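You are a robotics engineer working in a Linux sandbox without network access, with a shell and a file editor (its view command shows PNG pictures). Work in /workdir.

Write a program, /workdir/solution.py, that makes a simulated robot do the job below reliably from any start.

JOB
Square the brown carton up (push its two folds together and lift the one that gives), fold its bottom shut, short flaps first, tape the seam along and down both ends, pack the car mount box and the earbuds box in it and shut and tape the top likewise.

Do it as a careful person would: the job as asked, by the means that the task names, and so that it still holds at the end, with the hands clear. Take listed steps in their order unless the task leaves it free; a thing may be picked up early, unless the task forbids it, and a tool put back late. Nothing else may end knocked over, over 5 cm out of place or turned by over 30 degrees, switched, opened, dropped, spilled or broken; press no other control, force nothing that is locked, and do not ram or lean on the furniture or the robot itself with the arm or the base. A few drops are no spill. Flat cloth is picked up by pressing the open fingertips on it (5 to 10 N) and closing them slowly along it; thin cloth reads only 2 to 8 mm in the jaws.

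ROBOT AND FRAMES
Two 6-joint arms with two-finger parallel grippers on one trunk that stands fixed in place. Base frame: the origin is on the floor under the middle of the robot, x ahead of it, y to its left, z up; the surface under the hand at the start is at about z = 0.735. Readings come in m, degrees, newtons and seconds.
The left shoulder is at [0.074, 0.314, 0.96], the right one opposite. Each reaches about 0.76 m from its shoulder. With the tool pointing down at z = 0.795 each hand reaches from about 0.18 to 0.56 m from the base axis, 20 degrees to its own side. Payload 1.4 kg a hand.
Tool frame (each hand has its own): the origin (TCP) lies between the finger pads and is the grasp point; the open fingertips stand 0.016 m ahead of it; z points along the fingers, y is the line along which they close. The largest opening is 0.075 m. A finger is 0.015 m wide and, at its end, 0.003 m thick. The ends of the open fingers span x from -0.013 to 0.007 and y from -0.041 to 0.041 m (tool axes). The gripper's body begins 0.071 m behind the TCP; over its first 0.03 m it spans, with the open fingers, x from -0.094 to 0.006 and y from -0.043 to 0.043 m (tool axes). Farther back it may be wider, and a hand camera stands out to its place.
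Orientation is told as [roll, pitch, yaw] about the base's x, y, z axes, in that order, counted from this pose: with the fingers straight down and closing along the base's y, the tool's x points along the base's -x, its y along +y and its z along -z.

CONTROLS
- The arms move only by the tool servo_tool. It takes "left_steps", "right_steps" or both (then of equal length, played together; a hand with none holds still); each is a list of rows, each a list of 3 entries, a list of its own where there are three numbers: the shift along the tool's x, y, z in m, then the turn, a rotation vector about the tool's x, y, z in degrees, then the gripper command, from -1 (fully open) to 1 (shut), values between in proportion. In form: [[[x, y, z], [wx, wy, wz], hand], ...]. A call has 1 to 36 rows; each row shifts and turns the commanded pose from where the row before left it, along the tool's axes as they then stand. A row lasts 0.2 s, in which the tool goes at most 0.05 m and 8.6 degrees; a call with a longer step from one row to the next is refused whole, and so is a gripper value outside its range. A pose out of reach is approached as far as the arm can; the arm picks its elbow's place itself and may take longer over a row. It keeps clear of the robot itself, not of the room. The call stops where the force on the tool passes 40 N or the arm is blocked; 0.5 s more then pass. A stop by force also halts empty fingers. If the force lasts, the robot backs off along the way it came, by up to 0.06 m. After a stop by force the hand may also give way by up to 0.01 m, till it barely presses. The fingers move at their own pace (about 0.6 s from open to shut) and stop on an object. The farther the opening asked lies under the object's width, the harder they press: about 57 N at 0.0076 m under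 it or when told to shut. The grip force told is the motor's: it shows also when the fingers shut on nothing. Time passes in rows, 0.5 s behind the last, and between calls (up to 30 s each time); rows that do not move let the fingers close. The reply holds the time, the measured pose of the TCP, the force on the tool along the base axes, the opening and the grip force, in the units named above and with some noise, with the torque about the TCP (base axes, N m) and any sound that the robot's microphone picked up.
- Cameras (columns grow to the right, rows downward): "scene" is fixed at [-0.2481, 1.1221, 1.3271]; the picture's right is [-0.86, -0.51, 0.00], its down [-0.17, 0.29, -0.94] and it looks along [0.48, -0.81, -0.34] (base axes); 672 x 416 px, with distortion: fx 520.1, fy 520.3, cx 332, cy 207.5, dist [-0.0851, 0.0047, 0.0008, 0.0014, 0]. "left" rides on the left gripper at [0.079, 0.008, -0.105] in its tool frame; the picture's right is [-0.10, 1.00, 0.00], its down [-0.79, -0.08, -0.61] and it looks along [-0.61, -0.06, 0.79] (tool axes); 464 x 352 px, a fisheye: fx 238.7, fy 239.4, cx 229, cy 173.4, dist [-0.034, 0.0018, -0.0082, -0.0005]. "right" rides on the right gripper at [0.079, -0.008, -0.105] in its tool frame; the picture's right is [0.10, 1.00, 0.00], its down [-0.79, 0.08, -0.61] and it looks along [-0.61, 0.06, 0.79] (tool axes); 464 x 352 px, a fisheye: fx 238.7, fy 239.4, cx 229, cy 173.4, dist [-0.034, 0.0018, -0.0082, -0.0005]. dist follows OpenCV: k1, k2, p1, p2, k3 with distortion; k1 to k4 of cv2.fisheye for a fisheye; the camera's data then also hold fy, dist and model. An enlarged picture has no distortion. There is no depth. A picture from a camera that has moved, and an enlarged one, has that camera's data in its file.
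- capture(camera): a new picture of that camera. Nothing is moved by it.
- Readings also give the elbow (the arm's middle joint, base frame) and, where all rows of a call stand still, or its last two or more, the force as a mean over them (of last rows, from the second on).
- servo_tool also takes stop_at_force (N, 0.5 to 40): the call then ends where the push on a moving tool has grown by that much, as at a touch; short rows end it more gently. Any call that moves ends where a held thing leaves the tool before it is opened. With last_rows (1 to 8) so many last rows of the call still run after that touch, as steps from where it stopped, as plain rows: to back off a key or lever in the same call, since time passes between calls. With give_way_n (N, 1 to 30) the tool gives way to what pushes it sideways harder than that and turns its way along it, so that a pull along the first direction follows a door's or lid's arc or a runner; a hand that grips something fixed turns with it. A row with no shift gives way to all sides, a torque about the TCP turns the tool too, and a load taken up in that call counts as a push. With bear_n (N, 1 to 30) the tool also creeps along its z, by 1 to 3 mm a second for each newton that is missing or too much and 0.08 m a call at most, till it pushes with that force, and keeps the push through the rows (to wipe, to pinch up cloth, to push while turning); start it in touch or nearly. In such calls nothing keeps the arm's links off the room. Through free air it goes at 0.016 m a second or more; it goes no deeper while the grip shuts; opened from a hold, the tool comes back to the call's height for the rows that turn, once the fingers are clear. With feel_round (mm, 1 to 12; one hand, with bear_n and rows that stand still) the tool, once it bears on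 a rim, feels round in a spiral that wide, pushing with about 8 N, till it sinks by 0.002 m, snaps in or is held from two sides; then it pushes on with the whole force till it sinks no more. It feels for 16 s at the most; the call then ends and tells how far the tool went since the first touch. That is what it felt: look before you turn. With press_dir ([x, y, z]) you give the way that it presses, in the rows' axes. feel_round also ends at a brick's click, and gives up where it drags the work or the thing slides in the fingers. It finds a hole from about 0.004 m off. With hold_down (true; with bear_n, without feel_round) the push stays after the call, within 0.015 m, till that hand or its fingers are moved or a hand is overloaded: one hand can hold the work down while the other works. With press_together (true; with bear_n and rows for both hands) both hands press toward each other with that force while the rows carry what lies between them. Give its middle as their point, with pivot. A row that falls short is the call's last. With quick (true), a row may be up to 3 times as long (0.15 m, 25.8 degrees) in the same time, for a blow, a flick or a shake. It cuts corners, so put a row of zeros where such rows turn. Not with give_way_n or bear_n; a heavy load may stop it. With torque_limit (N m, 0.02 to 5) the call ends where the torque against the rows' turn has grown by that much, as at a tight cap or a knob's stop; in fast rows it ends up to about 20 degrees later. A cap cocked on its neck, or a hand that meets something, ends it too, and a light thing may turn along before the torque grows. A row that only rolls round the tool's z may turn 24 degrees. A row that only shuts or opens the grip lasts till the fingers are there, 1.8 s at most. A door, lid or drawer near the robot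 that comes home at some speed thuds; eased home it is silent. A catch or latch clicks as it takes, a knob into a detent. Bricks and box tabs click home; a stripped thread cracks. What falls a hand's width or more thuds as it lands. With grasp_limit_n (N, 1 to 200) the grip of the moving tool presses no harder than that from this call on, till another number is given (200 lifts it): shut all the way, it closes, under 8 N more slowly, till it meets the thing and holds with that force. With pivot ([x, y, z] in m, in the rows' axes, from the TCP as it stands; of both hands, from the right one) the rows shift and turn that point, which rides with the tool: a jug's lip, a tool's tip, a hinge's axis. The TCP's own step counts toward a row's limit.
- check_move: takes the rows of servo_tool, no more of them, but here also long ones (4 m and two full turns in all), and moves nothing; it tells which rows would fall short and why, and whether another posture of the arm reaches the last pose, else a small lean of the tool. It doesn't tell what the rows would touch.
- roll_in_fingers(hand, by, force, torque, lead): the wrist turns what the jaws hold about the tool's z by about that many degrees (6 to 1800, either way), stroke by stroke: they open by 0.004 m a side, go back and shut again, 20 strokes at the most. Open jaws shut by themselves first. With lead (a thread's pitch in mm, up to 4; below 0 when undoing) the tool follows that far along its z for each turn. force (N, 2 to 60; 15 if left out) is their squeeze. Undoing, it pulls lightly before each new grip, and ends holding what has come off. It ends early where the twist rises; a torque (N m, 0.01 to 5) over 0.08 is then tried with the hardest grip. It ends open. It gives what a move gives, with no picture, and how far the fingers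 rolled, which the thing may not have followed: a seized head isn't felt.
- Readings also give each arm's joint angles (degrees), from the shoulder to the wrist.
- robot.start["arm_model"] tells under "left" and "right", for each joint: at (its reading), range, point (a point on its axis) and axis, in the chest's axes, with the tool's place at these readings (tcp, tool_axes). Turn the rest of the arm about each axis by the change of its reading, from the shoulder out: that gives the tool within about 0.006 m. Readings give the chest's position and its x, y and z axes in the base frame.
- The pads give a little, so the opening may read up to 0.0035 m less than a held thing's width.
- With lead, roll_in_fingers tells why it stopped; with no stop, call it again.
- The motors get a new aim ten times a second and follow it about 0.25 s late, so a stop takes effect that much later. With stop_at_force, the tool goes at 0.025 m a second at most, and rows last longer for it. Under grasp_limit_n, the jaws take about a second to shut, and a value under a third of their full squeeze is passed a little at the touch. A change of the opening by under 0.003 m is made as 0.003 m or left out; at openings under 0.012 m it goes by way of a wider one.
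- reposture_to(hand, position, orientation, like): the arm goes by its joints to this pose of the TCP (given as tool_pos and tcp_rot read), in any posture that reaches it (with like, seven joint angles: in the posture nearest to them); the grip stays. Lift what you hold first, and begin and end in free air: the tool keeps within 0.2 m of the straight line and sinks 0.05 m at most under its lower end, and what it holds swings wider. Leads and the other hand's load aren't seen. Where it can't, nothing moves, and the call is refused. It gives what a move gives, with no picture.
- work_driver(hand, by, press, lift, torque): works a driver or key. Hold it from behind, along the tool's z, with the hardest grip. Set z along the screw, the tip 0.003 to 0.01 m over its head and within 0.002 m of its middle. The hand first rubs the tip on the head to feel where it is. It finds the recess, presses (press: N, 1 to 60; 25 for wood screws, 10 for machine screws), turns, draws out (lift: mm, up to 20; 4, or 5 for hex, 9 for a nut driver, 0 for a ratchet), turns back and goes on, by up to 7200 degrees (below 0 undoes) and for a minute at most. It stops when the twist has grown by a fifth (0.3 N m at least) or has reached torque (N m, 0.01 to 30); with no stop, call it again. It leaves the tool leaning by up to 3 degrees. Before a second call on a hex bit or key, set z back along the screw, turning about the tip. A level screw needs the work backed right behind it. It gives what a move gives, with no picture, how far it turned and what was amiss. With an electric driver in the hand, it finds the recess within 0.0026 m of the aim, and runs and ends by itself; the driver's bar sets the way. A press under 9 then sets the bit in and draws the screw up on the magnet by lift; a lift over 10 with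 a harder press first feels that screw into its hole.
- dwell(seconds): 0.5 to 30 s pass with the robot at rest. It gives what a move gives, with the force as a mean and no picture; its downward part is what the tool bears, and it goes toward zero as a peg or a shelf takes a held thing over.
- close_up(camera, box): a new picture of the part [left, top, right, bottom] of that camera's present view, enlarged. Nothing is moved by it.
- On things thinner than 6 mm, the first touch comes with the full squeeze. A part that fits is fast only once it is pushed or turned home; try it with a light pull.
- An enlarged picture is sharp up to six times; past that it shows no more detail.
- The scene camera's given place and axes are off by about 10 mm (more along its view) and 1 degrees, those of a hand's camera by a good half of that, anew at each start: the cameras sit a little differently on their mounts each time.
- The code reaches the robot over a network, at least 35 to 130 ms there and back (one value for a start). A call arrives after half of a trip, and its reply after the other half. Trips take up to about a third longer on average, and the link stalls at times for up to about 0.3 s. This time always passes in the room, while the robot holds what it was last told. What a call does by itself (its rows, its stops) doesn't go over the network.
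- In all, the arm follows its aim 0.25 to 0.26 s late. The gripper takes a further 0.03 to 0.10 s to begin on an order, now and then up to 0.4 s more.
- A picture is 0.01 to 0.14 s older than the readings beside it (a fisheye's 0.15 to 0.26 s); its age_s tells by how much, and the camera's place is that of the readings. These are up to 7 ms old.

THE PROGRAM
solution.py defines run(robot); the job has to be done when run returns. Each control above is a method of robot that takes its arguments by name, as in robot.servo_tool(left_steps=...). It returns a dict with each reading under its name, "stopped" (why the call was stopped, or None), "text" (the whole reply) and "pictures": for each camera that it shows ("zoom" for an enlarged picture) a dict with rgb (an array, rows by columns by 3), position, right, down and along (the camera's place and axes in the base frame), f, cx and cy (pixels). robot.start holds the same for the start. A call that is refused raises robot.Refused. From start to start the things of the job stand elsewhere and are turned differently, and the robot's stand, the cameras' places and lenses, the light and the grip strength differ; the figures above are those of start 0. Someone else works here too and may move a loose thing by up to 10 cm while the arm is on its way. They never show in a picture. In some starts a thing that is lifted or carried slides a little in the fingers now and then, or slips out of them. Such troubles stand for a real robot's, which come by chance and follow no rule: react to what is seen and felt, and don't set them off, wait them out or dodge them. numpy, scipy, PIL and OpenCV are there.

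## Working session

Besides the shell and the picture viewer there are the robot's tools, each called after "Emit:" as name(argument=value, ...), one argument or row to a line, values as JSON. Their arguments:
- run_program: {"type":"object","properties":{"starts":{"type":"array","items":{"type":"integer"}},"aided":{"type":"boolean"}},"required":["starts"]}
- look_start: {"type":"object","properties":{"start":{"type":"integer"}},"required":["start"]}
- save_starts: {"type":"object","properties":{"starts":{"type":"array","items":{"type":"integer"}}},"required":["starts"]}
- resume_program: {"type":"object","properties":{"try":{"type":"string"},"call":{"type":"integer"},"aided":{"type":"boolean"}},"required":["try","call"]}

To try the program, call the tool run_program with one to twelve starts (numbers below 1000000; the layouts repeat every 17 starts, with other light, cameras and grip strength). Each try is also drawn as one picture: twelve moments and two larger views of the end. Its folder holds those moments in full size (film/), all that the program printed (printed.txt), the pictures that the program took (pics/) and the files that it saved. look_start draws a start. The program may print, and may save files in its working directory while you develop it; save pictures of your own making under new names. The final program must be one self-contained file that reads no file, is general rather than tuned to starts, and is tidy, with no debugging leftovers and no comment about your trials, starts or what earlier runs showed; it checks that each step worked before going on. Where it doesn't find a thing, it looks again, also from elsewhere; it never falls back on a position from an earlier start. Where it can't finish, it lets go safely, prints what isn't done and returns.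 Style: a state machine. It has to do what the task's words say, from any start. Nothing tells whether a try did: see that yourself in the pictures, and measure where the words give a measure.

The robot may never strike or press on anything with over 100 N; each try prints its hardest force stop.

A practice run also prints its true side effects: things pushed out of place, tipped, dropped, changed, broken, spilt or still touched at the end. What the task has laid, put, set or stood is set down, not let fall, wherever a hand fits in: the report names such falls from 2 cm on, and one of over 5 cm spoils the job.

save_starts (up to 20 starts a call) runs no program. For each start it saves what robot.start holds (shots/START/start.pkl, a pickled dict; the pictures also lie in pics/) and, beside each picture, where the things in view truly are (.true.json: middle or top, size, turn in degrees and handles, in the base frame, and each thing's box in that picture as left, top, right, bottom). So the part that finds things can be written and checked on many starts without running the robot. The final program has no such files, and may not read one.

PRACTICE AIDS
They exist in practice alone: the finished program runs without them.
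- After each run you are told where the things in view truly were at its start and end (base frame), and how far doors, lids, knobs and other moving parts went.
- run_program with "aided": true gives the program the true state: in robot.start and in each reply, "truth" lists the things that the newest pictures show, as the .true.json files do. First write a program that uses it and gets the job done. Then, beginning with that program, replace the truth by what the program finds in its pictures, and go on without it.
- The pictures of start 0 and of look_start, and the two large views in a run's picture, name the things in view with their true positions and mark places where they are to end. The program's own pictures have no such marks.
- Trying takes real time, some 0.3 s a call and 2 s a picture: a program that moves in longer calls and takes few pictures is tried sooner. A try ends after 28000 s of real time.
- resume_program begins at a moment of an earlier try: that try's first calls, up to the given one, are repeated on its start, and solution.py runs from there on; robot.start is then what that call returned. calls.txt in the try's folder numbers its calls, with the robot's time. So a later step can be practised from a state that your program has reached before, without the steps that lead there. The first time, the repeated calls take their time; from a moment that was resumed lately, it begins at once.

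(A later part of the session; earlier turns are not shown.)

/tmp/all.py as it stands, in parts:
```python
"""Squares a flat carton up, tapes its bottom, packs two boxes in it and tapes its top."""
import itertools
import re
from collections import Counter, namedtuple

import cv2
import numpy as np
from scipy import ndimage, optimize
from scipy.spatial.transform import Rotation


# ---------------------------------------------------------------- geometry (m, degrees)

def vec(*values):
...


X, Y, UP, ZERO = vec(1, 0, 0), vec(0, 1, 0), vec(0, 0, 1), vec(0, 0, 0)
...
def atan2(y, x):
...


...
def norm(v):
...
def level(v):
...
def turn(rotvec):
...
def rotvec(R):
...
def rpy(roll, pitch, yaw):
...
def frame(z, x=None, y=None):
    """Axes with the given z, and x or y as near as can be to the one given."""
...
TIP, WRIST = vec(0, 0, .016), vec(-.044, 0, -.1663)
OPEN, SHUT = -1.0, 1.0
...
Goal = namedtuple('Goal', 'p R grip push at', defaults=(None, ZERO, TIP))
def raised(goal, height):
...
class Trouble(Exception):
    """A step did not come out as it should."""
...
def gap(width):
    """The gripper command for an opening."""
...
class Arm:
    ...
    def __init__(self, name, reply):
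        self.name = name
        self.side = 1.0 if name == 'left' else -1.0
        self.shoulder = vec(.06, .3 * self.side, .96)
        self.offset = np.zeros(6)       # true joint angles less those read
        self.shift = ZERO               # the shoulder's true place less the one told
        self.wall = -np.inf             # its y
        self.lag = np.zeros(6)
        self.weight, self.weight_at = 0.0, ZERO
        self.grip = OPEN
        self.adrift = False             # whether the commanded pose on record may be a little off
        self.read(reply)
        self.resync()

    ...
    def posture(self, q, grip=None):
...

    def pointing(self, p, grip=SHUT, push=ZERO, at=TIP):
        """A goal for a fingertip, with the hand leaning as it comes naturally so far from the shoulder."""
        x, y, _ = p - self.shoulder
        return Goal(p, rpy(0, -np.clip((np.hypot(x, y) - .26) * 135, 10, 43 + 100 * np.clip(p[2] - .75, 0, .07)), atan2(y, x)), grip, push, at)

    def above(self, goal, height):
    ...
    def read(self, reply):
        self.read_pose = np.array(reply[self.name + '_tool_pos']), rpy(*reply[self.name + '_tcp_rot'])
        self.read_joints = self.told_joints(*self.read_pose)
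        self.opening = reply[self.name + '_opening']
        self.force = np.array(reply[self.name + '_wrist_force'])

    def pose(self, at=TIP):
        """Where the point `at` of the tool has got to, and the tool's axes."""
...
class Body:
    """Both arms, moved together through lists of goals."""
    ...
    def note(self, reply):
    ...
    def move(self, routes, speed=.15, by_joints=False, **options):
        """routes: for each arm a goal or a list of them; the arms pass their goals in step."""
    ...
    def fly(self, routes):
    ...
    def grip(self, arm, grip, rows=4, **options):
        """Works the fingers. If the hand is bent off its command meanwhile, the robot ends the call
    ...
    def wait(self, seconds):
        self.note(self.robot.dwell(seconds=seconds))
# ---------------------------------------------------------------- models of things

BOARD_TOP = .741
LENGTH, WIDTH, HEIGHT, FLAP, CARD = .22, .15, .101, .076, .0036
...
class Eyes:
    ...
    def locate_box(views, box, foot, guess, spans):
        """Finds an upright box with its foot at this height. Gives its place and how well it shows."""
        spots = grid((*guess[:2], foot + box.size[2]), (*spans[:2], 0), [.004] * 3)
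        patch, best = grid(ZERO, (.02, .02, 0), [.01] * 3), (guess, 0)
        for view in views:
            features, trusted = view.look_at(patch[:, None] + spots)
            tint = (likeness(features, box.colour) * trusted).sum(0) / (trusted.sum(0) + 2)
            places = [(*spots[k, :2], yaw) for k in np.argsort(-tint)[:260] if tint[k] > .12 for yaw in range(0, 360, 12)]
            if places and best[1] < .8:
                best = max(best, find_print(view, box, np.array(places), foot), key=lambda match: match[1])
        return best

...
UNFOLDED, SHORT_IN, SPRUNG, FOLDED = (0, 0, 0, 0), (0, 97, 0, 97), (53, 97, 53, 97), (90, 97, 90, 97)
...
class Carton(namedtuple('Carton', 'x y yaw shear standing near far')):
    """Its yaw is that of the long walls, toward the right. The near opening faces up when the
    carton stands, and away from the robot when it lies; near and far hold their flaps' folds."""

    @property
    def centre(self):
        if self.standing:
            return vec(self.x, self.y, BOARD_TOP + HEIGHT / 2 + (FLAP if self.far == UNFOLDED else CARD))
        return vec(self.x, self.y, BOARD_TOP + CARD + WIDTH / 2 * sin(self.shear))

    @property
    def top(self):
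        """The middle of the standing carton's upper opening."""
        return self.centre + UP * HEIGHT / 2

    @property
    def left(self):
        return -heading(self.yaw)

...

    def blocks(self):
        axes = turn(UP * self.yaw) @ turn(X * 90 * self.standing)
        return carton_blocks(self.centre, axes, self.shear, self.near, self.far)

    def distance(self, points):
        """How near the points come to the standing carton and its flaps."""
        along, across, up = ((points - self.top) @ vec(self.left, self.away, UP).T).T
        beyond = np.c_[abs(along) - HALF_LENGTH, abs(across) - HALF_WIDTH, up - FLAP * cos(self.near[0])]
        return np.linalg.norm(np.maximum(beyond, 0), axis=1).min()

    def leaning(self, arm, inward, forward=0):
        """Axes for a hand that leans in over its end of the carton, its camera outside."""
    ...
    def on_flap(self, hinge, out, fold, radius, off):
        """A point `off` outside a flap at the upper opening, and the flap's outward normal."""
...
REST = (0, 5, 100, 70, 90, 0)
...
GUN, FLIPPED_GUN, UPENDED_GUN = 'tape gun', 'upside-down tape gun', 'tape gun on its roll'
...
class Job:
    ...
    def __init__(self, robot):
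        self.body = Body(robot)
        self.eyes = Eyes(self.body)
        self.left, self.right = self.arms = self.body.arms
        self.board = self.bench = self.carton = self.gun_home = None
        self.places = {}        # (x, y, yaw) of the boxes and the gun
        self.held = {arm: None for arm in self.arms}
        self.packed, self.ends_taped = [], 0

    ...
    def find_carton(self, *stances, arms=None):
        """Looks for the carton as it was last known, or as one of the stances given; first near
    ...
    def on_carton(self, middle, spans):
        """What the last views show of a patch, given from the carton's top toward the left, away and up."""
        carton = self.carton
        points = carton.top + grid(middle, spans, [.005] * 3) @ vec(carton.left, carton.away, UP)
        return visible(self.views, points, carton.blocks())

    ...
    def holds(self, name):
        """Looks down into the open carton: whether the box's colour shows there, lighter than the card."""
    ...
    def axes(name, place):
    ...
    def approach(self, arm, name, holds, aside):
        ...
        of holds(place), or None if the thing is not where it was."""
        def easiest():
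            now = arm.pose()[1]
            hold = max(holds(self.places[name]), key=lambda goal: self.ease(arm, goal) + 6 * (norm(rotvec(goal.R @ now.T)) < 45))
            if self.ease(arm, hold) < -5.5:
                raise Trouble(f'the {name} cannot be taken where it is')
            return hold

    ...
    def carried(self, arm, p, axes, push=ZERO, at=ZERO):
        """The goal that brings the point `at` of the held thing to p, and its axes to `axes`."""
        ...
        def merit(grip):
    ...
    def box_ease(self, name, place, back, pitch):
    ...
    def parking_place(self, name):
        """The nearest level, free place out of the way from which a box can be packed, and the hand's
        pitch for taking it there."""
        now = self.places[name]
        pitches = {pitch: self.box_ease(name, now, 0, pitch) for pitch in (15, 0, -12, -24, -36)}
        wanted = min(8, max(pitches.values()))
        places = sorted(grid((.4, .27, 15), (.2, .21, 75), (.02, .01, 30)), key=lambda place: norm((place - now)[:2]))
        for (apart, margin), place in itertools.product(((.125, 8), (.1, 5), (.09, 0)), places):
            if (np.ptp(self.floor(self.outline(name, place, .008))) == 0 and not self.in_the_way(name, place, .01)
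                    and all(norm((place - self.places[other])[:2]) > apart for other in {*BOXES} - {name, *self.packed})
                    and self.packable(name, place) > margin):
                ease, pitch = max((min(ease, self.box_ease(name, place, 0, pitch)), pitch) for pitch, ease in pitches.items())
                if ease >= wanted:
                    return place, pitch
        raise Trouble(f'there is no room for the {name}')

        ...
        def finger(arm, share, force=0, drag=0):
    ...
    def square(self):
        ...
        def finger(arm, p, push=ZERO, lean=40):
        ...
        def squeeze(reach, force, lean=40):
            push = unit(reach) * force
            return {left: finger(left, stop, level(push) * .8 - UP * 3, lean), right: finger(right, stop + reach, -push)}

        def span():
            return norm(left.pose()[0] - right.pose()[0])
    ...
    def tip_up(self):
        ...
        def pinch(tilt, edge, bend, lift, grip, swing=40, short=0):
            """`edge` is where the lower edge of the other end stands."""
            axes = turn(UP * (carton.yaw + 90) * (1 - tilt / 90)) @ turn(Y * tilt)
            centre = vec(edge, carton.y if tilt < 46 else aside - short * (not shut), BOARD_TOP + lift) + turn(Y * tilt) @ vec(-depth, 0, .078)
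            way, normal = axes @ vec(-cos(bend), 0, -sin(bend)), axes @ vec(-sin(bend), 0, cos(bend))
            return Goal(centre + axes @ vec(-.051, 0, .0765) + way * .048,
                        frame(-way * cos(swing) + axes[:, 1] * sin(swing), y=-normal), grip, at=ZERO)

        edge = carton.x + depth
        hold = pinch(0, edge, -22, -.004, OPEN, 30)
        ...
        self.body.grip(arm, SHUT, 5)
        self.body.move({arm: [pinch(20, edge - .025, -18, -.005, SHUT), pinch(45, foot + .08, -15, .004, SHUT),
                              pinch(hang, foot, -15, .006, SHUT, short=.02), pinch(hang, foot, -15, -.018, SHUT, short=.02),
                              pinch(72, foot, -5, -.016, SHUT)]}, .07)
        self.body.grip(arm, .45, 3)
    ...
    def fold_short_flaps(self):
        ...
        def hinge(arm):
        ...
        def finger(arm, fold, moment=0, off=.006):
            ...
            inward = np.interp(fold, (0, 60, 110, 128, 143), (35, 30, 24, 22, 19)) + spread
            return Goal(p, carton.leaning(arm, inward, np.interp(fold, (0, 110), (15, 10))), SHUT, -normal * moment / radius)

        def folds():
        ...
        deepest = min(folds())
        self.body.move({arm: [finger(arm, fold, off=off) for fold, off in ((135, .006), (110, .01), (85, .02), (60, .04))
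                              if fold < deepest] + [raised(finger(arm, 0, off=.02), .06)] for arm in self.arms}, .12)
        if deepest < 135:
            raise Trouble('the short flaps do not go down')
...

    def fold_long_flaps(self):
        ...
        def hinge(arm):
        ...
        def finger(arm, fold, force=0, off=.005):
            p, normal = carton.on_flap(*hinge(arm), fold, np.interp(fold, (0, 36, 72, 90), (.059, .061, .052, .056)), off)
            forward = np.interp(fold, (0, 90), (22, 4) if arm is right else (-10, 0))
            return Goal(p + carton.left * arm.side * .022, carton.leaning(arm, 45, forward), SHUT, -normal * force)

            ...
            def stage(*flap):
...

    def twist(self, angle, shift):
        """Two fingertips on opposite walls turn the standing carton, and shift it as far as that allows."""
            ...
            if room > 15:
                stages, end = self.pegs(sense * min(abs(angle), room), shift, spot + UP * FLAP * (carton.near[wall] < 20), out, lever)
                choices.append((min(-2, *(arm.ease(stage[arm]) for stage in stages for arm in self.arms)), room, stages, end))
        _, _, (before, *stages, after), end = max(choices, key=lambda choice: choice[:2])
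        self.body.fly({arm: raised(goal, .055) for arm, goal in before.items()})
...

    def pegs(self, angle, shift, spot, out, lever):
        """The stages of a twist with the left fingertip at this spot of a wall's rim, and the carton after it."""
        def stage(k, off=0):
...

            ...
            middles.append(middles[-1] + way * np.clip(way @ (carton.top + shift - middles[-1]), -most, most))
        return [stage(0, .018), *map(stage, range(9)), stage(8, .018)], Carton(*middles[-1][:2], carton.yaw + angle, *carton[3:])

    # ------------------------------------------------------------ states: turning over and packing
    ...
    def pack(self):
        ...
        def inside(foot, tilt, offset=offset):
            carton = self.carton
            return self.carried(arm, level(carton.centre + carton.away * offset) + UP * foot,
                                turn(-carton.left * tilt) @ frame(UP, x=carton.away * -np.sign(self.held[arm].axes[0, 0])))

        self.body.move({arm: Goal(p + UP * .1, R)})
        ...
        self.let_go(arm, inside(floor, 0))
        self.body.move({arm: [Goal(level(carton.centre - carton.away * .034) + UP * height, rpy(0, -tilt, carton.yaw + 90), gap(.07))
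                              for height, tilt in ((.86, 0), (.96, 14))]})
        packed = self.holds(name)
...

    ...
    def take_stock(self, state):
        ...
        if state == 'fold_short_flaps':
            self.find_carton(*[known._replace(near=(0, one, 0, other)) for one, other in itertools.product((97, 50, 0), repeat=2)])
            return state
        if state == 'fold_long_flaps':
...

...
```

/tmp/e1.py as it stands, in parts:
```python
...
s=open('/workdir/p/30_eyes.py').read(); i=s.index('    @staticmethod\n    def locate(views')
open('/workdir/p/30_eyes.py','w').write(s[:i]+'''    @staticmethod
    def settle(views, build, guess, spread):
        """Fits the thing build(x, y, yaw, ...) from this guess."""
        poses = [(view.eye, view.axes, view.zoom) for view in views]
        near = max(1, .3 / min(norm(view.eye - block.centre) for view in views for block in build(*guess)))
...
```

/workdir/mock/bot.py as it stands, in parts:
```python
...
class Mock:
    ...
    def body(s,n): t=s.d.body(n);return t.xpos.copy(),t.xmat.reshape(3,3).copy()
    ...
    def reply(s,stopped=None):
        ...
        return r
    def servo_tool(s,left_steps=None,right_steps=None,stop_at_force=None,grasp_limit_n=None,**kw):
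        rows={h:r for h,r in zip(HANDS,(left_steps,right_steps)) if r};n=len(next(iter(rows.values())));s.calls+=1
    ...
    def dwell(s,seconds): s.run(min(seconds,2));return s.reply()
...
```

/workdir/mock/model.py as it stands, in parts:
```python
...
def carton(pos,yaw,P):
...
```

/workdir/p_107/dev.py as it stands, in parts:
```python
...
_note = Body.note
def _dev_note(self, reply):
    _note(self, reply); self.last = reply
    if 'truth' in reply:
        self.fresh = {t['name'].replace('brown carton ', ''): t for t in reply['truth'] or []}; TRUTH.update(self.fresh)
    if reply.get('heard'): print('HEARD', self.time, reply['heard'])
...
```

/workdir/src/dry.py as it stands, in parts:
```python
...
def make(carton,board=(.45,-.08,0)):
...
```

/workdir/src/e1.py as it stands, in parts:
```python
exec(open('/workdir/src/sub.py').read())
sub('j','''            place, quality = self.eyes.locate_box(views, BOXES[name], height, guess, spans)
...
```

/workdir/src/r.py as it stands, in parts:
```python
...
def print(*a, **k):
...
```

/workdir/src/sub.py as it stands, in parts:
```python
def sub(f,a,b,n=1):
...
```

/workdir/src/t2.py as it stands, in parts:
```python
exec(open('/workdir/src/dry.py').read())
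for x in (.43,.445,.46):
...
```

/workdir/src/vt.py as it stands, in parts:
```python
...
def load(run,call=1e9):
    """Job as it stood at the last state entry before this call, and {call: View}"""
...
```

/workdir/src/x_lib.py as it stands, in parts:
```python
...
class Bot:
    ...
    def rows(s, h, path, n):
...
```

```bash
cd /workdir && cat > /tmp/ed.py <<'E'
exec(open('/workdir/src/sub.py').read())
sub('b', '''"""Squares a flat carton up, tapes its bottom, packs two boxes in it and tapes its top."""''',
'''"""Squares a flat carton up, tapes its bottom, packs two boxes in it and tapes its top.

The states of the machine (class Job), in their order:
    survey, make_room, place_flat           learn the arms' errors, find everything, clear a work place
    square, ease_creases, tip_up, true_up   open the carton and stand it bottom up
    fold_short_flaps, fold_long_flaps       shut the bottom
    turn_gun, tape, spin, tape              tape its seam, with one strip from each end
    turn_over, tip_up, pack, pack           stand it the right way up and fill it
    fold_short_flaps, fold_long_flaps       shut the top
    tape, spin, tape, return_gun            tape that, and put the gun back
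A state that fails raises Trouble. The hands are then emptied, and a fresh look tells where to go on.
"""''')
sub('a', """        self.force = np.array(reply[self.name + '_wrist_force'])
""", "")
sub('dev.py', """    _note(self, reply); self.last = reply
""", """    _note(self, reply); self.last = reply
    for a in self.arms: a.force = np.array(reply.get(a.name + '_wrist_force', getattr(a, 'force', ZERO)))
""")
sub('a', """        return Goal(p, rpy(0, -np.clip((np.hypot(x, y) - .26) * 135, 10, 43 + 100 * np.clip(p[2] - .75, 0, .07)), atan2(y, x)), grip, push, at)
""", """        lean = np.clip((np.hypot(x, y) - .26) * 135, 10, 43 + 100 * np.clip(p[2] - .75, 0, .07))
        return Goal(p, rpy(0, -lean, atan2(y, x)), SHUT, push)
""")
sub('a', "def pointing(self, p, grip=SHUT, push=ZERO, at=TIP):", "def pointing(self, p, push=ZERO):")
sub('a', """        self.wall = -np.inf             # its y
        self.lag = np.zeros(6)
""", """        self.wall = -np.inf             # the y of the wall on its right
        self.lag = np.zeros(6)          # which way each joint has last moved, from -1 to 1
""")
sub('a', """        self.note(self.robot.dwell(seconds=seconds))""", """        self.note(self.robot.dwell(seconds=seconds))

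""")
sub('e', """            places = [(*spots[k, :2], yaw) for k in np.argsort(-tint)[:260] if tint[k] > .12 for yaw in range(0, 360, 12)]
""", """            places = [(*spots[k, :2], yaw) for k in np.argsort(-tint)[:260] if tint[k] > .12
                      for yaw in range(0, 360, 12)]
""")
sub('c', """    def blocks(self):
""", """    @property
    def ways(self):
        \"\"\"Toward the left, away and up, as rows.\"\"\"
        return vec(self.left, self.away, UP)

    def blocks(self):
""")
sub('c', "@ vec(self.left, self.away, UP).T).T", "@ self.ways.T).T")
sub('j', "@ vec(carton.left, carton.away, UP)", "@ carton.ways", 2)
sub('j', """        self.places = {}        # (x, y, yaw) of the boxes and the gun
""", """        self.views = []         # of the last look
        self.places = {}        # (x, y, yaw) of the boxes and the gun
""")
sub('j', """        def easiest():
            now = arm.pose()[1]
            hold = max(holds(self.places[name]), key=lambda goal: self.ease(arm, goal) + 6 * (norm(rotvec(goal.R @ now.T)) < 45))
""", """        def merit(goal):
            return self.ease(arm, goal) + 6 * (norm(rotvec(goal.R @ arm.pose()[1].T)) < 45)

        def easiest():
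            hold = max(holds(self.places[name]), key=merit)
""")
sub('j', """                ease, pitch = max((min(ease, self.box_ease(name, place, 0, pitch)), pitch) for pitch, ease in pitches.items())
""", """                ease, pitch = max((min(ease, self.box_ease(name, place, 0, pitch)), pitch)
                                  for pitch, ease in pitches.items())
""")
sub('j', """            return {left: finger(left, stop, level(push) * .8 - UP * 3, lean), right: finger(right, stop + reach, -push)}
""", """            return {left: finger(left, stop, level(push) * .8 - UP * 3, lean),
                    right: finger(right, stop + reach, -push)}
""")
sub('j', """            centre = vec(edge, carton.y if tilt < 46 else aside - short * (not shut), BOARD_TOP + lift) + turn(Y * tilt) @ vec(-depth, 0, .078)
""", """            y = carton.y if tilt < 46 else aside - short * (not shut)
            centre = vec(edge, y, BOARD_TOP + lift) + turn(Y * tilt) @ vec(-depth, 0, .078)
""")
sub('j', """                              pinch(hang, foot, -15, .006, SHUT, short=.02), pinch(hang, foot, -15, -.018, SHUT, short=.02),
""", """                              *(pinch(hang, foot, -15, lift, SHUT, short=.02) for lift in (.006, -.018)),
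""")
sub('j', """            return Goal(p, carton.leaning(arm, inward, np.interp(fold, (0, 110), (15, 10))), SHUT, -normal * moment / radius)
""", """            forward = np.interp(fold, (0, 110), (15, 10))
            return Goal(p, carton.leaning(arm, inward, forward), SHUT, -normal * moment / radius)
""")
sub('j', """        self.body.move({arm: [finger(arm, fold, off=off) for fold, off in ((135, .006), (110, .01), (85, .02), (60, .04))
                              if fold < deepest] + [raised(finger(arm, 0, off=.02), .06)] for arm in self.arms}, .12)
""", """        way_out = [(fold, 0, off) for fold, off in ((135, .006), (110, .01), (85, .02), (60, .04)) if fold < deepest]
        self.body.move({arm: [finger(arm, *stage) for stage in way_out] + [raised(finger(arm, 0, off=.02), .06)]
                        for arm in self.arms}, .12)
""")
sub('j', """            p, normal = carton.on_flap(*hinge(arm), fold, np.interp(fold, (0, 36, 72, 90), (.059, .061, .052, .056)), off)
""", """            radius = np.interp(fold, (0, 36, 72, 90), (.059, .061, .052, .056))
            p, normal = carton.on_flap(*hinge(arm), fold, radius, off)
""")
sub('j', """                stages, end = self.pegs(sense * min(abs(angle), room), shift, spot + UP * FLAP * (carton.near[wall] < 20), out, lever)
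                choices.append((min(-2, *(arm.ease(stage[arm]) for stage in stages for arm in self.arms)), room, stages, end))
""", """                rim = spot + UP * FLAP * (carton.near[wall] < 20)
                stages, end = self.pegs(sense * min(abs(angle), room), shift, rim, out, lever)
                ease = min(-2, *(arm.ease(stage[arm]) for stage in stages for arm in self.arms))
                choices.append((ease, room, stages, end))
""")
sub('j', """        return [stage(0, .018), *map(stage, range(9)), stage(8, .018)], Carton(*middles[-1][:2], carton.yaw + angle, *carton[3:])
""", """        end = Carton(*middles[-1][:2], carton.yaw + angle, *carton[3:])
        return [stage(0, .018), *map(stage, range(9)), stage(8, .018)], end
""")
sub('j', """            return self.carried(arm, level(carton.centre + carton.away * offset) + UP * foot,
                                turn(-carton.left * tilt) @ frame(UP, x=carton.away * -np.sign(self.held[arm].axes[0, 0])))
""", """            axes = turn(-carton.left * tilt) @ frame(UP, x=carton.away * -np.sign(self.held[arm].axes[0, 0]))
            return self.carried(arm, level(carton.centre + carton.away * offset) + UP * foot, axes)
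""")
sub('j', """        self.body.move({arm: [Goal(level(carton.centre - carton.away * .034) + UP * height, rpy(0, -tilt, carton.yaw + 90), gap(.07))
""", """        way_out = level(carton.centre - carton.away * .034)
        self.body.move({arm: [Goal(way_out + UP * height, rpy(0, -tilt, carton.yaw + 90), gap(.07))
""")
sub('j', """            self.find_carton(*[known._replace(near=(0, one, 0, other)) for one, other in itertools.product((97, 50, 0), repeat=2)])
""", """            folds = itertools.product((0,), (97, 50, 0), (0,), (97, 50, 0))
            self.find_carton(*[known._replace(near=near) for near in folds])
""")
sub('j', '''    def twist(self, angle, shift):''', '''    def twist(self, angle, shift):''')
E
grep -n "pointing(" p/*.py | cut -c1-160; python3 /tmp/ed.py && cat p/[0-9]*.py > /tmp/all.py && python3 -m py_compile /tmp/all.py && awk 'length>120{print FILENAME": "NR}' /tmp/all.py; grep -n -B4 "models of things" /tmp/all.py; diff <(cat p_107/[0-9]*.py) /tmp/all.py | grep -c '^[<>]'; cat src/dry.py | head -60
```

```text
p/10_arm.py:118:    def pointing(self, p, grip=SHUT, push=ZERO, at=TIP):
p/40_job.py:380:        before, after = arm.pointing(spot + face * .048), arm.pointing(spot - face * .025)
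p/40_job.py:466:            return arm.pointing(spot(arm, share), push=ahead * drag - UP * force)
385-    def wait(self, seconds):
386-        self.note(self.robot.dwell(seconds=seconds))
387-
388-
389:# ---------------------------------------------------------------- models of things
107
"""kinematic dry run: margins of every planned point"""
import glob,pickle,types,sys,os
for f in sorted(glob.glob('/workdir/p/[0-9]*.py')): exec(open(f).read())
np.set_printoptions(precision=3,suppress=True,linewidth=220)
ST=pickle.load(open('/workdir/shots/0/start.pkl','rb'))
LOG=[];angles=lambda R:Rotation.from_matrix(R @ TOOL_DOWN).as_euler('xyz', degrees=True)
_j=Arm.joints
def where():
    f=sys._getframe(2)
    while f and (f.f_code.co_name in('move','fly','leg','duration','<listcomp>','<genexpr>','<dictcomp>','joints','play','insist','reach','grip','max') ): f=f.f_back
    return '%s:%d'%(f.f_code.co_name,f.f_lineno)
def joints(s,g):
    LOG.append((s.ease(g),s.name[0],where(),g.p.round(3),angles(g.R).round(),_j(s,g).round()));return _j(s,g)
Arm.joints=joints
def play(s,plans,**o):
    for a,pl in plans.items():
        a.q,a.lead,a.grip=pl[-1];a.read_joints=a.q.copy();a.opening=(1-a.grip)/2*.075
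        if o.get('grasp_limit_n') and a.grip==SHUT: a.opening=s.width
    s.time+=len(pl)*.2+.7;s.sounds+='rip'
Body.play=play;Body.wait=lambda s,t:setattr(s,'time',s.time+t)
def make(carton,board=(.45,-.08,0)):
    job=Job(types.SimpleNamespace(start=ST));job.board=vec(*board);job.bench=vec(.435,-.01,0);job.carton=carton;job.right.wall=board[1]-.6
    job.eyes.take=lambda a:types.SimpleNamespace(covered=lambda b:0,pattern=lambda m:0)
    job.match=lambda st,sp:(1,st[0]);job.holds=lambda n:True;job.check_hold=lambda a:None;job.taped=lambda *a:True
    def spot(name,v,g,s): job.body.width=.023 if name==GUN else .054;return np.array(g)
    job.spot=spot;job.search=lambda *n:n[0];job.places={GUN:GUN_REST.copy(),'car mount box':vec(.4,.3,10),'earbuds box':vec(.3,.42,30)};job.gun_home=vec(.36,-.55,10)
    for a in job.arms: a.q=vec(*REST);a.read_joints=a.q.copy()
    return job
def worst(job,state):
    del LOG[:]
    try: getattr(job,state)()
    except Trouble as t: print('T',t,end=' ')
    return min([l for l in LOG if 'find_c' not in l[2]],key=lambda l:l[0])
def table(state,near,far=UNFOLDED,standing=True,xs=(.37,.40,.43,.46),ys=(-.08,-.04,0,.04,.08),yaw=-90):
    print(state,'ys',ys)
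    for x in xs:
        W=[worst(make(Carton(x,y,yaw,90,standing,near,far)),state) for y in ys]
        print(' x %.3f'%x,' '.join('%4.0f %s %-22s'%w[:3] for w in W))
```

```bash
cd /workdir && cat > /tmp/cmp.py <<'E'
import sys,pickle
exec(open('/workdir/src/dry.py').read().replace('/workdir/p/', '/workdir/%s/' % sys.argv[1]))
PL=[]
_play=Body.play
def play2(s,plans,**o):
    PL.append(np.concatenate([np.r_[q,l,g] for a,pl in plans.items() for q,l,g in pl])); _play(s,plans,**o)
Body.play=play2
out={}
for state,c in [('place_flat',Carton(.47,-.2,-60,2,False,UNFOLDED,UNFOLDED)),('square',Carton(.435,-.12,-90,2,False,UNFOLDED,UNFOLDED)),
  ('ease_creases',Carton(.435,-.02,-90,80,False,UNFOLDED,UNFOLDED)),('tip_up',Carton(.435,-.02,-90,90,False,UNFOLDED,UNFOLDED)),
  ('tip_up',Carton(.46,.02,-90,90,False,FOLDED,UNFOLDED)),('true_up',Carton(.43,0,-90,94,True,UNFOLDED,UNFOLDED)),
  ('fold_short_flaps',Carton(.43,0,-90,90,True,UNFOLDED,UNFOLDED)),('fold_long_flaps',Carton(.43,0,-90,90,True,SHORT_IN,UNFOLDED)),
  ('tape',Carton(.43,0,-90,90,True,SPRUNG,UNFOLDED)),('spin',Carton(.43,0,-90,90,True,FOLDED,UNFOLDED)),('turn_over',Carton(.43,0,-90,90,True,FOLDED,UNFOLDED)),
  ('pack',Carton(.41,0.02,-90,90,True,UNFOLDED,FOLDED)),('pack',Carton(.41,0.09,-70,90,True,UNFOLDED,FOLDED)),('return_gun',Carton(.43,0,-90,90,True,FOLDED,FOLDED)),
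  ('make_room',Carton(.435,-.12,-90,2,False,UNFOLDED,UNFOLDED))]:
    job=make(c); del PL[:]
    job.spot=(lambda job:lambda name,v,g,s:(setattr(job.body,'width',.023 if name==GUN else .054),np.array(g))[1])(job)
    if state=='make_room': job.places['car mount box']=vec(.42,.1,40)
    try: r=getattr(job,state)()
    except Trouble as t: r=str(t)
    out[state,tuple(c[:3])]=(r,np.concatenate(PL))
pickle.dump(out,open('/tmp/cmp_%s.pkl'%sys.argv[1],'wb'))
E
python3 /tmp/cmp.py p_107 && python3 /tmp/cmp.py p && python3 - <<'P'
import pickle,numpy as np
a,b=(pickle.load(open(f'/tmp/cmp_{n}.pkl','rb')) for n in('p_107','p'))
for k in a: print(k[0],a[k][0],'|',b[k][0],len(a[k][1]),len(b[k][1]),abs(a[k][1]-b[k][1]).max() if len(a[k][1])==len(b[k][1]) else 'DIFF')
P
python3 - <<'P'
import pickle,types,glob
for f in sorted(glob.glob('/workdir/p/[0-9]*.py')): exec(open(f).read())
ST=pickle.load(open('/workdir/shots/0/start.pkl','rb')); calls=[]
def servo_tool(**k):
    calls.append('servo'); grip_only=norm(k['right_steps'][0][0])<1e-9 and len(calls)>1
    return {**ST,'stopped':None,'text':"right hand out of reach, approached as far as the arm can: row 1 (row 1: the arm can't take that pose from this posture; short by 0.0 m and 4.0 degrees)" if grip_only else ''}
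def reposture_to(**k): calls.append('anchor'); return ST
b=Body(types.SimpleNamespace(start=ST,servo_tool=servo_tool,reposture_to=reposture_to)); r=b.right
b.grip(r,SHUT); b.grip(r,OPEN); print(r.adrift,r.grip); b.fly({r:r.posture(REST)}); print(r.adrift,calls)
P
```

```text
place_flat square | square 1456 1456 0.0
square the carton does not open | the carton does not open 1248 1248 0.0
ease_creases tip_up | tip_up 1209 1209 0.0
tip_up true_up | true_up 1417 1417 0.0
tip_up pack | pack 1274 1274 0.0
true_up fold_short_flaps | fold_short_flaps 949 949 0.0
fold_short_flaps fold_long_flaps | fold_long_flaps 1248 1248 0.0
fold_long_flaps tape | tape 1742 1742 0.0
tape spin | spin 3471 3471 0.0
spin tape | tape 2678 2678 0.0
turn_over tip_up | tip_up 2080 2080 0.0
pack pack | pack 1157 1157 0.0
pack pack | pack 5239 5239 0.0
return_gun None | None 702 702 0.0
make_room place_flat | place_flat 572 572 0.0
True -1.0
False ['servo', 'servo', 'servo', 'anchor']
```

```bash
cd /workdir && rm -rf p_114 && cp -r p p_114 && cat p/[0-9]*.py > solution.py && python3 -m py_compile solution.py && wc solution.py && grep -n -i -E "truth|pickle|open\(|start [0-9]|trial|run [0-9]|debug|TODO" solution.py
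```

```text
  2031  12858 103406 solution.py
```

Emit:
run_program(
  starts=[51,52,53,54,55,56,57,58,59,60,61,62],
)

```text
start 51: the program ran to its end; ended at 1028 s after 546 calls; force stops 0; side effects: none; picture: runs/114_start51/film.png
truly, at the start (base frame, m): brown carton middle [0.435, -0.01, 0.743], turned -90.0 degrees; car mount box middle [0.335, 0.273, 0.765], turned -138.0 degrees; brown carton inside top [0.39, -0.01, 0.819], turned -90.0 degrees; earbuds box middle [0.555, 0.281, 0.757], turned 176.0 degrees; brown carton back bottom flap middle [0.346, -0.16, 0.752], turned to 0.0 degrees (shut 90.0, open 0.0); brown carton front bottom flap middle [0.346, -0.01, 0.743], turned to 0.0 degrees (shut 90.0, open 0.0); brown carton left bottom flap middle [0.35, 0.025, 0.749], turned to 0.0 degrees (shut 90.0, open 0.0); brown carton back wall middle [0.435, -0.16, 0.752], turned to 178.0 degrees (shut 90.0, open 0.0); brown carton left wall middle [0.435, 0.025, 0.749], turned to 2.0 degrees (shut 90.0, open 0.0); packing board middle [0.485, -0.085, 0.738], turned -90.0 degrees; brown carton back top flap middle [0.524, -0.16, 0.752], turned to 0.0 degrees (shut 90.0, open 0.0); brown carton front top flap middle [0.523, -0.01, 0.743], turned to 0.0 degrees (shut 90.0, open 0.0); brown carton left top flap middle [0.519, 0.025, 0.749], turned to 0.0 degrees (shut 90.0, open 0.0); short pink lead middle [0.518, 0.689, 0.737]; short blue lead middle [0.518, 0.774, 0.737]; narrow pink plug middle [0.602, 0.669, 0.739], turned -90.0 degrees
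truly, at the end (base frame, m): brown carton middle [0.488, 0.004, 0.793], turned -88.0 degrees; brown carton left wall middle [0.407, 0.114, 0.793], turned to 90.7 degrees (shut 90.0, open 0.0); brown carton left top flap middle [0.408, 0.076, 0.835], turned to 97.9 degrees (shut 90.0, open 0.0); brown carton right wall middle [0.416, -0.11, 0.793], turned to 90.7 degrees (shut 90.0, open 0.0); brown carton right top flap middle [0.415, -0.072, 0.834], turned to 99.8 degrees (shut 90.0, open 0.0); red tape gun middle [0.478, -0.435, 0.77], turned 11.0 degrees; brown carton back top flap middle [0.373, 0.002, 0.844], turned to 90.7 degrees (shut 90.0, open 0.0); brown carton back wall middle [0.334, 0.0, 0.793], turned to 89.3 degrees (shut 90.0, open 0.0); brown carton front top flap middle [0.45, 0.002, 0.844], turned to 90.8 degrees (shut 90.0, open 0.0); packing board middle [0.485, -0.085, 0.738], turned -90.0 degrees; brown carton back bottom flap middle [0.373, 0.002, 0.743], turned to 90.0 degrees (shut 90.0, open 0.0)
truly, parts that move: brown carton back bottom flap turns from 90 (shut) to 0 (open) degrees: 0 at the start, -15.2 to 90.8 on the way, 90 at the end; brown carton front bottom flap turns from 90 (shut) to 0 (open) degrees: 0 at the start, -0.1 to 90.8 on the way, 90 at the end; brown carton left bottom flap turns from 90 (shut) to 0 (open) degrees: 0 at the start, 0 to 162.7 on the way, 95.3 at the end; brown carton back wall turns from 90 (shut) to 0 (open) degrees: 178 at the start, 45 to 178 on the way, 89.3 at the end; brown carton left wall turns from 90 (shut) to 0 (open) degrees: 2 at the start, 2 to 135 on the way, 90.7 at the end; brown carton back top flap turns from 90 (shut) to 0 (open) degrees: 0 at the start, -12.5 to 90.7 on the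 way, 90.7 at the end; brown carton front top flap turns from 90 (shut) to 0 (open) degrees: 0 at the start, -4.3 to 90.8 on the way, 90.8 at the end; brown carton left top flap turns from 90 (shut) to 0 (open) degrees: 0 at the start, -0.1 to 161.8 on the way, 97.9 at the end
square: the carton does not open

start 52: the program ran to its end; ended at 991 s after 583 calls; force stops 0; side effects: none; picture: runs/114_start52/film.png
truly, at the start (base frame, m): brown carton middle [0.494, -0.053, 0.743], turned -80.0 degrees; car mount box middle [0.368, 0.131, 0.765], turned 159.0 degrees; brown carton inside top [0.45, -0.06, 0.819], turned -80.0 degrees; earbuds box middle [0.564, 0.207, 0.757], turned -107.0 degrees; brown carton front bottom flap middle [0.407, -0.068, 0.743], turned to 0.0 degrees (shut 90.0, open 0.0); brown carton left bottom flap middle [0.405, -0.033, 0.749], turned to 0.0 degrees (shut 90.0, open 0.0); brown carton back bottom flap middle [0.432, -0.216, 0.752], turned to 0.0 degrees (shut 90.0, open 0.0); brown carton left wall middle [0.488, -0.018, 0.749], turned to 2.0 degrees (shut 90.0, open 0.0); brown carton back wall middle [0.52, -0.201, 0.752], turned to 178.0 degrees (shut 90.0, open 0.0); packing board middle [0.543, -0.145, 0.738], turned -90.0 degrees; brown carton left top flap middle [0.572, -0.004, 0.749], turned to 0.0 degrees (shut 90.0, open 0.0); brown carton front top flap middle [0.582, -0.038, 0.743], turned to 0.0 degrees (shut 90.0, open 0.0); brown carton back top flap middle [0.607, -0.186, 0.752], turned to 0.0 degrees (shut 90.0, open 0.0); short pink lead middle [0.569, 0.638, 0.737]
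truly, at the end (base frame, m): brown carton middle [0.52, 0.01, 0.793], turned -88.0 degrees; brown carton left wall middle [0.44, 0.12, 0.793], turned to 90.2 degrees (shut 90.0, open 0.0); brown carton left top flap middle [0.441, 0.082, 0.834], turned to 99.1 degrees (shut 90.0, open 0.0); brown carton right wall middle [0.446, -0.104, 0.793], turned to 90.2 degrees (shut 90.0, open 0.0); brown carton right top flap middle [0.445, -0.066, 0.833], turned to 100.3 degrees (shut 90.0, open 0.0); brown carton back top flap middle [0.404, 0.007, 0.844], turned to 90.6 degrees (shut 90.0, open 0.0); packing board middle [0.543, -0.145, 0.738], turned -90.0 degrees; brown carton front top flap middle [0.482, 0.009, 0.843], turned to 90.9 degrees (shut 90.0, open 0.0); brown carton back wall middle [0.366, 0.006, 0.793], turned to 89.8 degrees (shut 90.0, open 0.0); red tape gun middle [0.541, -0.494, 0.77], turned 10.0 degrees
truly, parts that move: brown carton front bottom flap turns from 90 (shut) to 0 (open) degrees: 0 at the start, 0 to 90.9 on the way, 90 at the end; brown carton left bottom flap turns from 90 (shut) to 0 (open) degrees: 0 at the start, 0 to 163.1 on the way, 95.5 at the end; brown carton back bottom flap turns from 90 (shut) to 0 (open) degrees: 0 at the start, -14.6 to 90.9 on the way, 90 at the end; brown carton left wall turns from 90 (shut) to 0 (open) degrees: 2 at the start, 2 to 135 on the way, 90.2 at the end; brown carton back wall turns from 90 (shut) to 0 (open) degrees: 178 at the start, 45 to 178 on the way, 89.8 at the end; brown carton left top flap turns from 90 (shut) to 0 (open) degrees: 0 at the start, 0 to 163.6 on the way, 99.1 at the end; brown carton front top flap turns from 90 (shut) to 0 (open) degrees: 0 at the start, -1.4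 to 91 on the way, 90.9 at the end; brown carton back top flap turns from 90 (shut) to 0 (open) degrees: 0 at the start, -11.2 to 90.9 on the way, 90.6 at the end
tape: the tape gun has slid in the fingers

start 53: the program ran to its end; ended at 950 s after 530 calls; force stops 0; side effects: none; picture: runs/114_start53/film.png
truly, at the start (base frame, m): brown carton middle [0.44, -0.005, 0.743], turned -91.0 degrees; car mount box middle [0.344, 0.224, 0.765], turned 51.0 degrees; brown carton inside top [0.395, -0.004, 0.819], turned -91.0 degrees; earbuds box middle [0.566, 0.289, 0.757], turned 146.0 degrees; red tape gun middle [0.478, -0.431, 0.77], turned 9.0 degrees; brown carton right bottom flap middle [0.352, -0.188, 0.745], turned to -0.0 degrees (shut 90.0, open 0.0); brown carton back bottom flap middle [0.349, -0.153, 0.752], turned to 0.0 degrees (shut 90.0, open 0.0); short pink lead middle [0.518, 0.689, 0.737]; brown carton back wall middle [0.438, -0.155, 0.752], turned to 178.0 degrees (shut 90.0, open 0.0); short blue lead middle [0.518, 0.774, 0.737]; narrow pink plug middle [0.602, 0.669, 0.739], turned -90.0 degrees; brown carton back top flap middle [0.527, -0.156, 0.752], turned to 0.0 degrees (shut 90.0, open 0.0); wide pink plug middle [0.601, 0.709, 0.739], turned -90.0 degrees; narrow blue plug middle [0.602, 0.754, 0.739], turned -90.0 degrees; short white lead middle [0.518, 0.858, 0.737]; wide blue plug middle [0.601, 0.794, 0.739], turned -90.0 degrees
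truly, at the end (base frame, m): brown carton middle [0.517, -0.004, 0.793], turned -90.0 degrees; brown carton right wall middle [0.44, -0.117, 0.793], turned to 89.4 degrees (shut 90.0, open 0.0); brown carton right top flap middle [0.44, -0.079, 0.835], turned to 98.5 degrees (shut 90.0, open 0.0); red tape gun middle [0.479, -0.433, 0.77], turned 9.0 degrees; brown carton left wall middle [0.439, 0.107, 0.793], turned to 89.4 degrees (shut 90.0, open 0.0); brown carton left top flap middle [0.44, 0.07, 0.833], turned to 100.4 degrees (shut 90.0, open 0.0); brown carton back top flap middle [0.401, -0.005, 0.844], turned to 90.5 degrees (shut 90.0, open 0.0); brown carton back wall middle [0.363, -0.006, 0.793], turned to 90.6 degrees (shut 90.0, open 0.0); brown carton front top flap middle [0.478, -0.004, 0.843], turned to 90.9 degrees (shut 90.0, open 0.0); packing board middle [0.489, -0.08, 0.738], turned -91.0 degrees
truly, parts that move: brown carton right bottom flap turns from 90 (shut) to 0 (open) degrees: -0 at the start, -0 to 163.2 on the way, 95.5 at the end; brown carton back bottom flap turns from 90 (shut) to 0 (open) degrees: 0 at the start, -15.2 to 90.8 on the way, 90 at the end; brown carton back wall turns from 90 (shut) to 0 (open) degrees: 178 at the start, 45 to 178 on the way, 90.6 at the end; brown carton back top flap turns from 90 (shut) to 0 (open) degrees: 0 at the start, -12.4 to 90.9 on the way, 90.5 at the end; brown carton front top flap turns from 90 (shut) to 0 (open) degrees: 0 at the start, -1.9 to 90.9 on the way, 90.9 at the end; brown carton left top flap turns from 90 (shut) to 0 (open) degrees: 0 at the start, 0 to 163.7 on the way, 100.4 at the end; brown carton left wall turns from 90 (shut) to 0 (open) degrees: 2 at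 the start, 2 to 135 on the way, 89.4 at the end; brown carton front bottom flap turns from 90 (shut) to 0 (open) degrees: 0 at the start, -0.1 to 90.9 on the way, 90.1 at the end

start 54: the program ran to its end; ended at 957 s after 550 calls; force stops 0; side effects: none; picture: runs/114_start54/film.png
truly, at the start (base frame, m): brown carton middle [0.328, -0.148, 0.743], turned -90.0 degrees; car mount box middle [0.257, 0.044, 0.765], turned -131.0 degrees; brown carton inside top [0.284, -0.148, 0.819], turned -90.0 degrees; earbuds box middle [0.46, 0.151, 0.757], turned 121.0 degrees; packing board middle [0.378, -0.223, 0.738], turned -90.0 degrees; brown carton back wall middle [0.329, -0.298, 0.752], turned to 178.0 degrees (shut 90.0, open 0.0); brown carton left wall middle [0.328, -0.113, 0.749], turned to 2.0 degrees (shut 90.0, open 0.0); brown carton front top flap middle [0.417, -0.148, 0.743], turned to 0.0 degrees (shut 90.0, open 0.0); brown carton back top flap middle [0.417, -0.297, 0.752], turned to 0.0 degrees (shut 90.0, open 0.0); brown carton left top flap middle [0.413, -0.112, 0.749], turned to 0.0 degrees (shut 90.0, open 0.0); brown carton front bottom flap middle [0.24, -0.148, 0.743], turned to 0.0 degrees (shut 90.0, open 0.0); brown carton back bottom flap middle [0.24, -0.298, 0.752], turned to 0.0 degrees (shut 90.0, open 0.0); brown carton left bottom flap middle [0.243, -0.113, 0.749], turned to 0.0 degrees (shut 90.0, open 0.0); short pink lead middle [0.419, 0.588, 0.737]; narrow pink plug middle [0.502, 0.569, 0.739], turned -90.0 degrees; wide pink plug middle [0.501, 0.609, 0.739], turned -90.0 degrees
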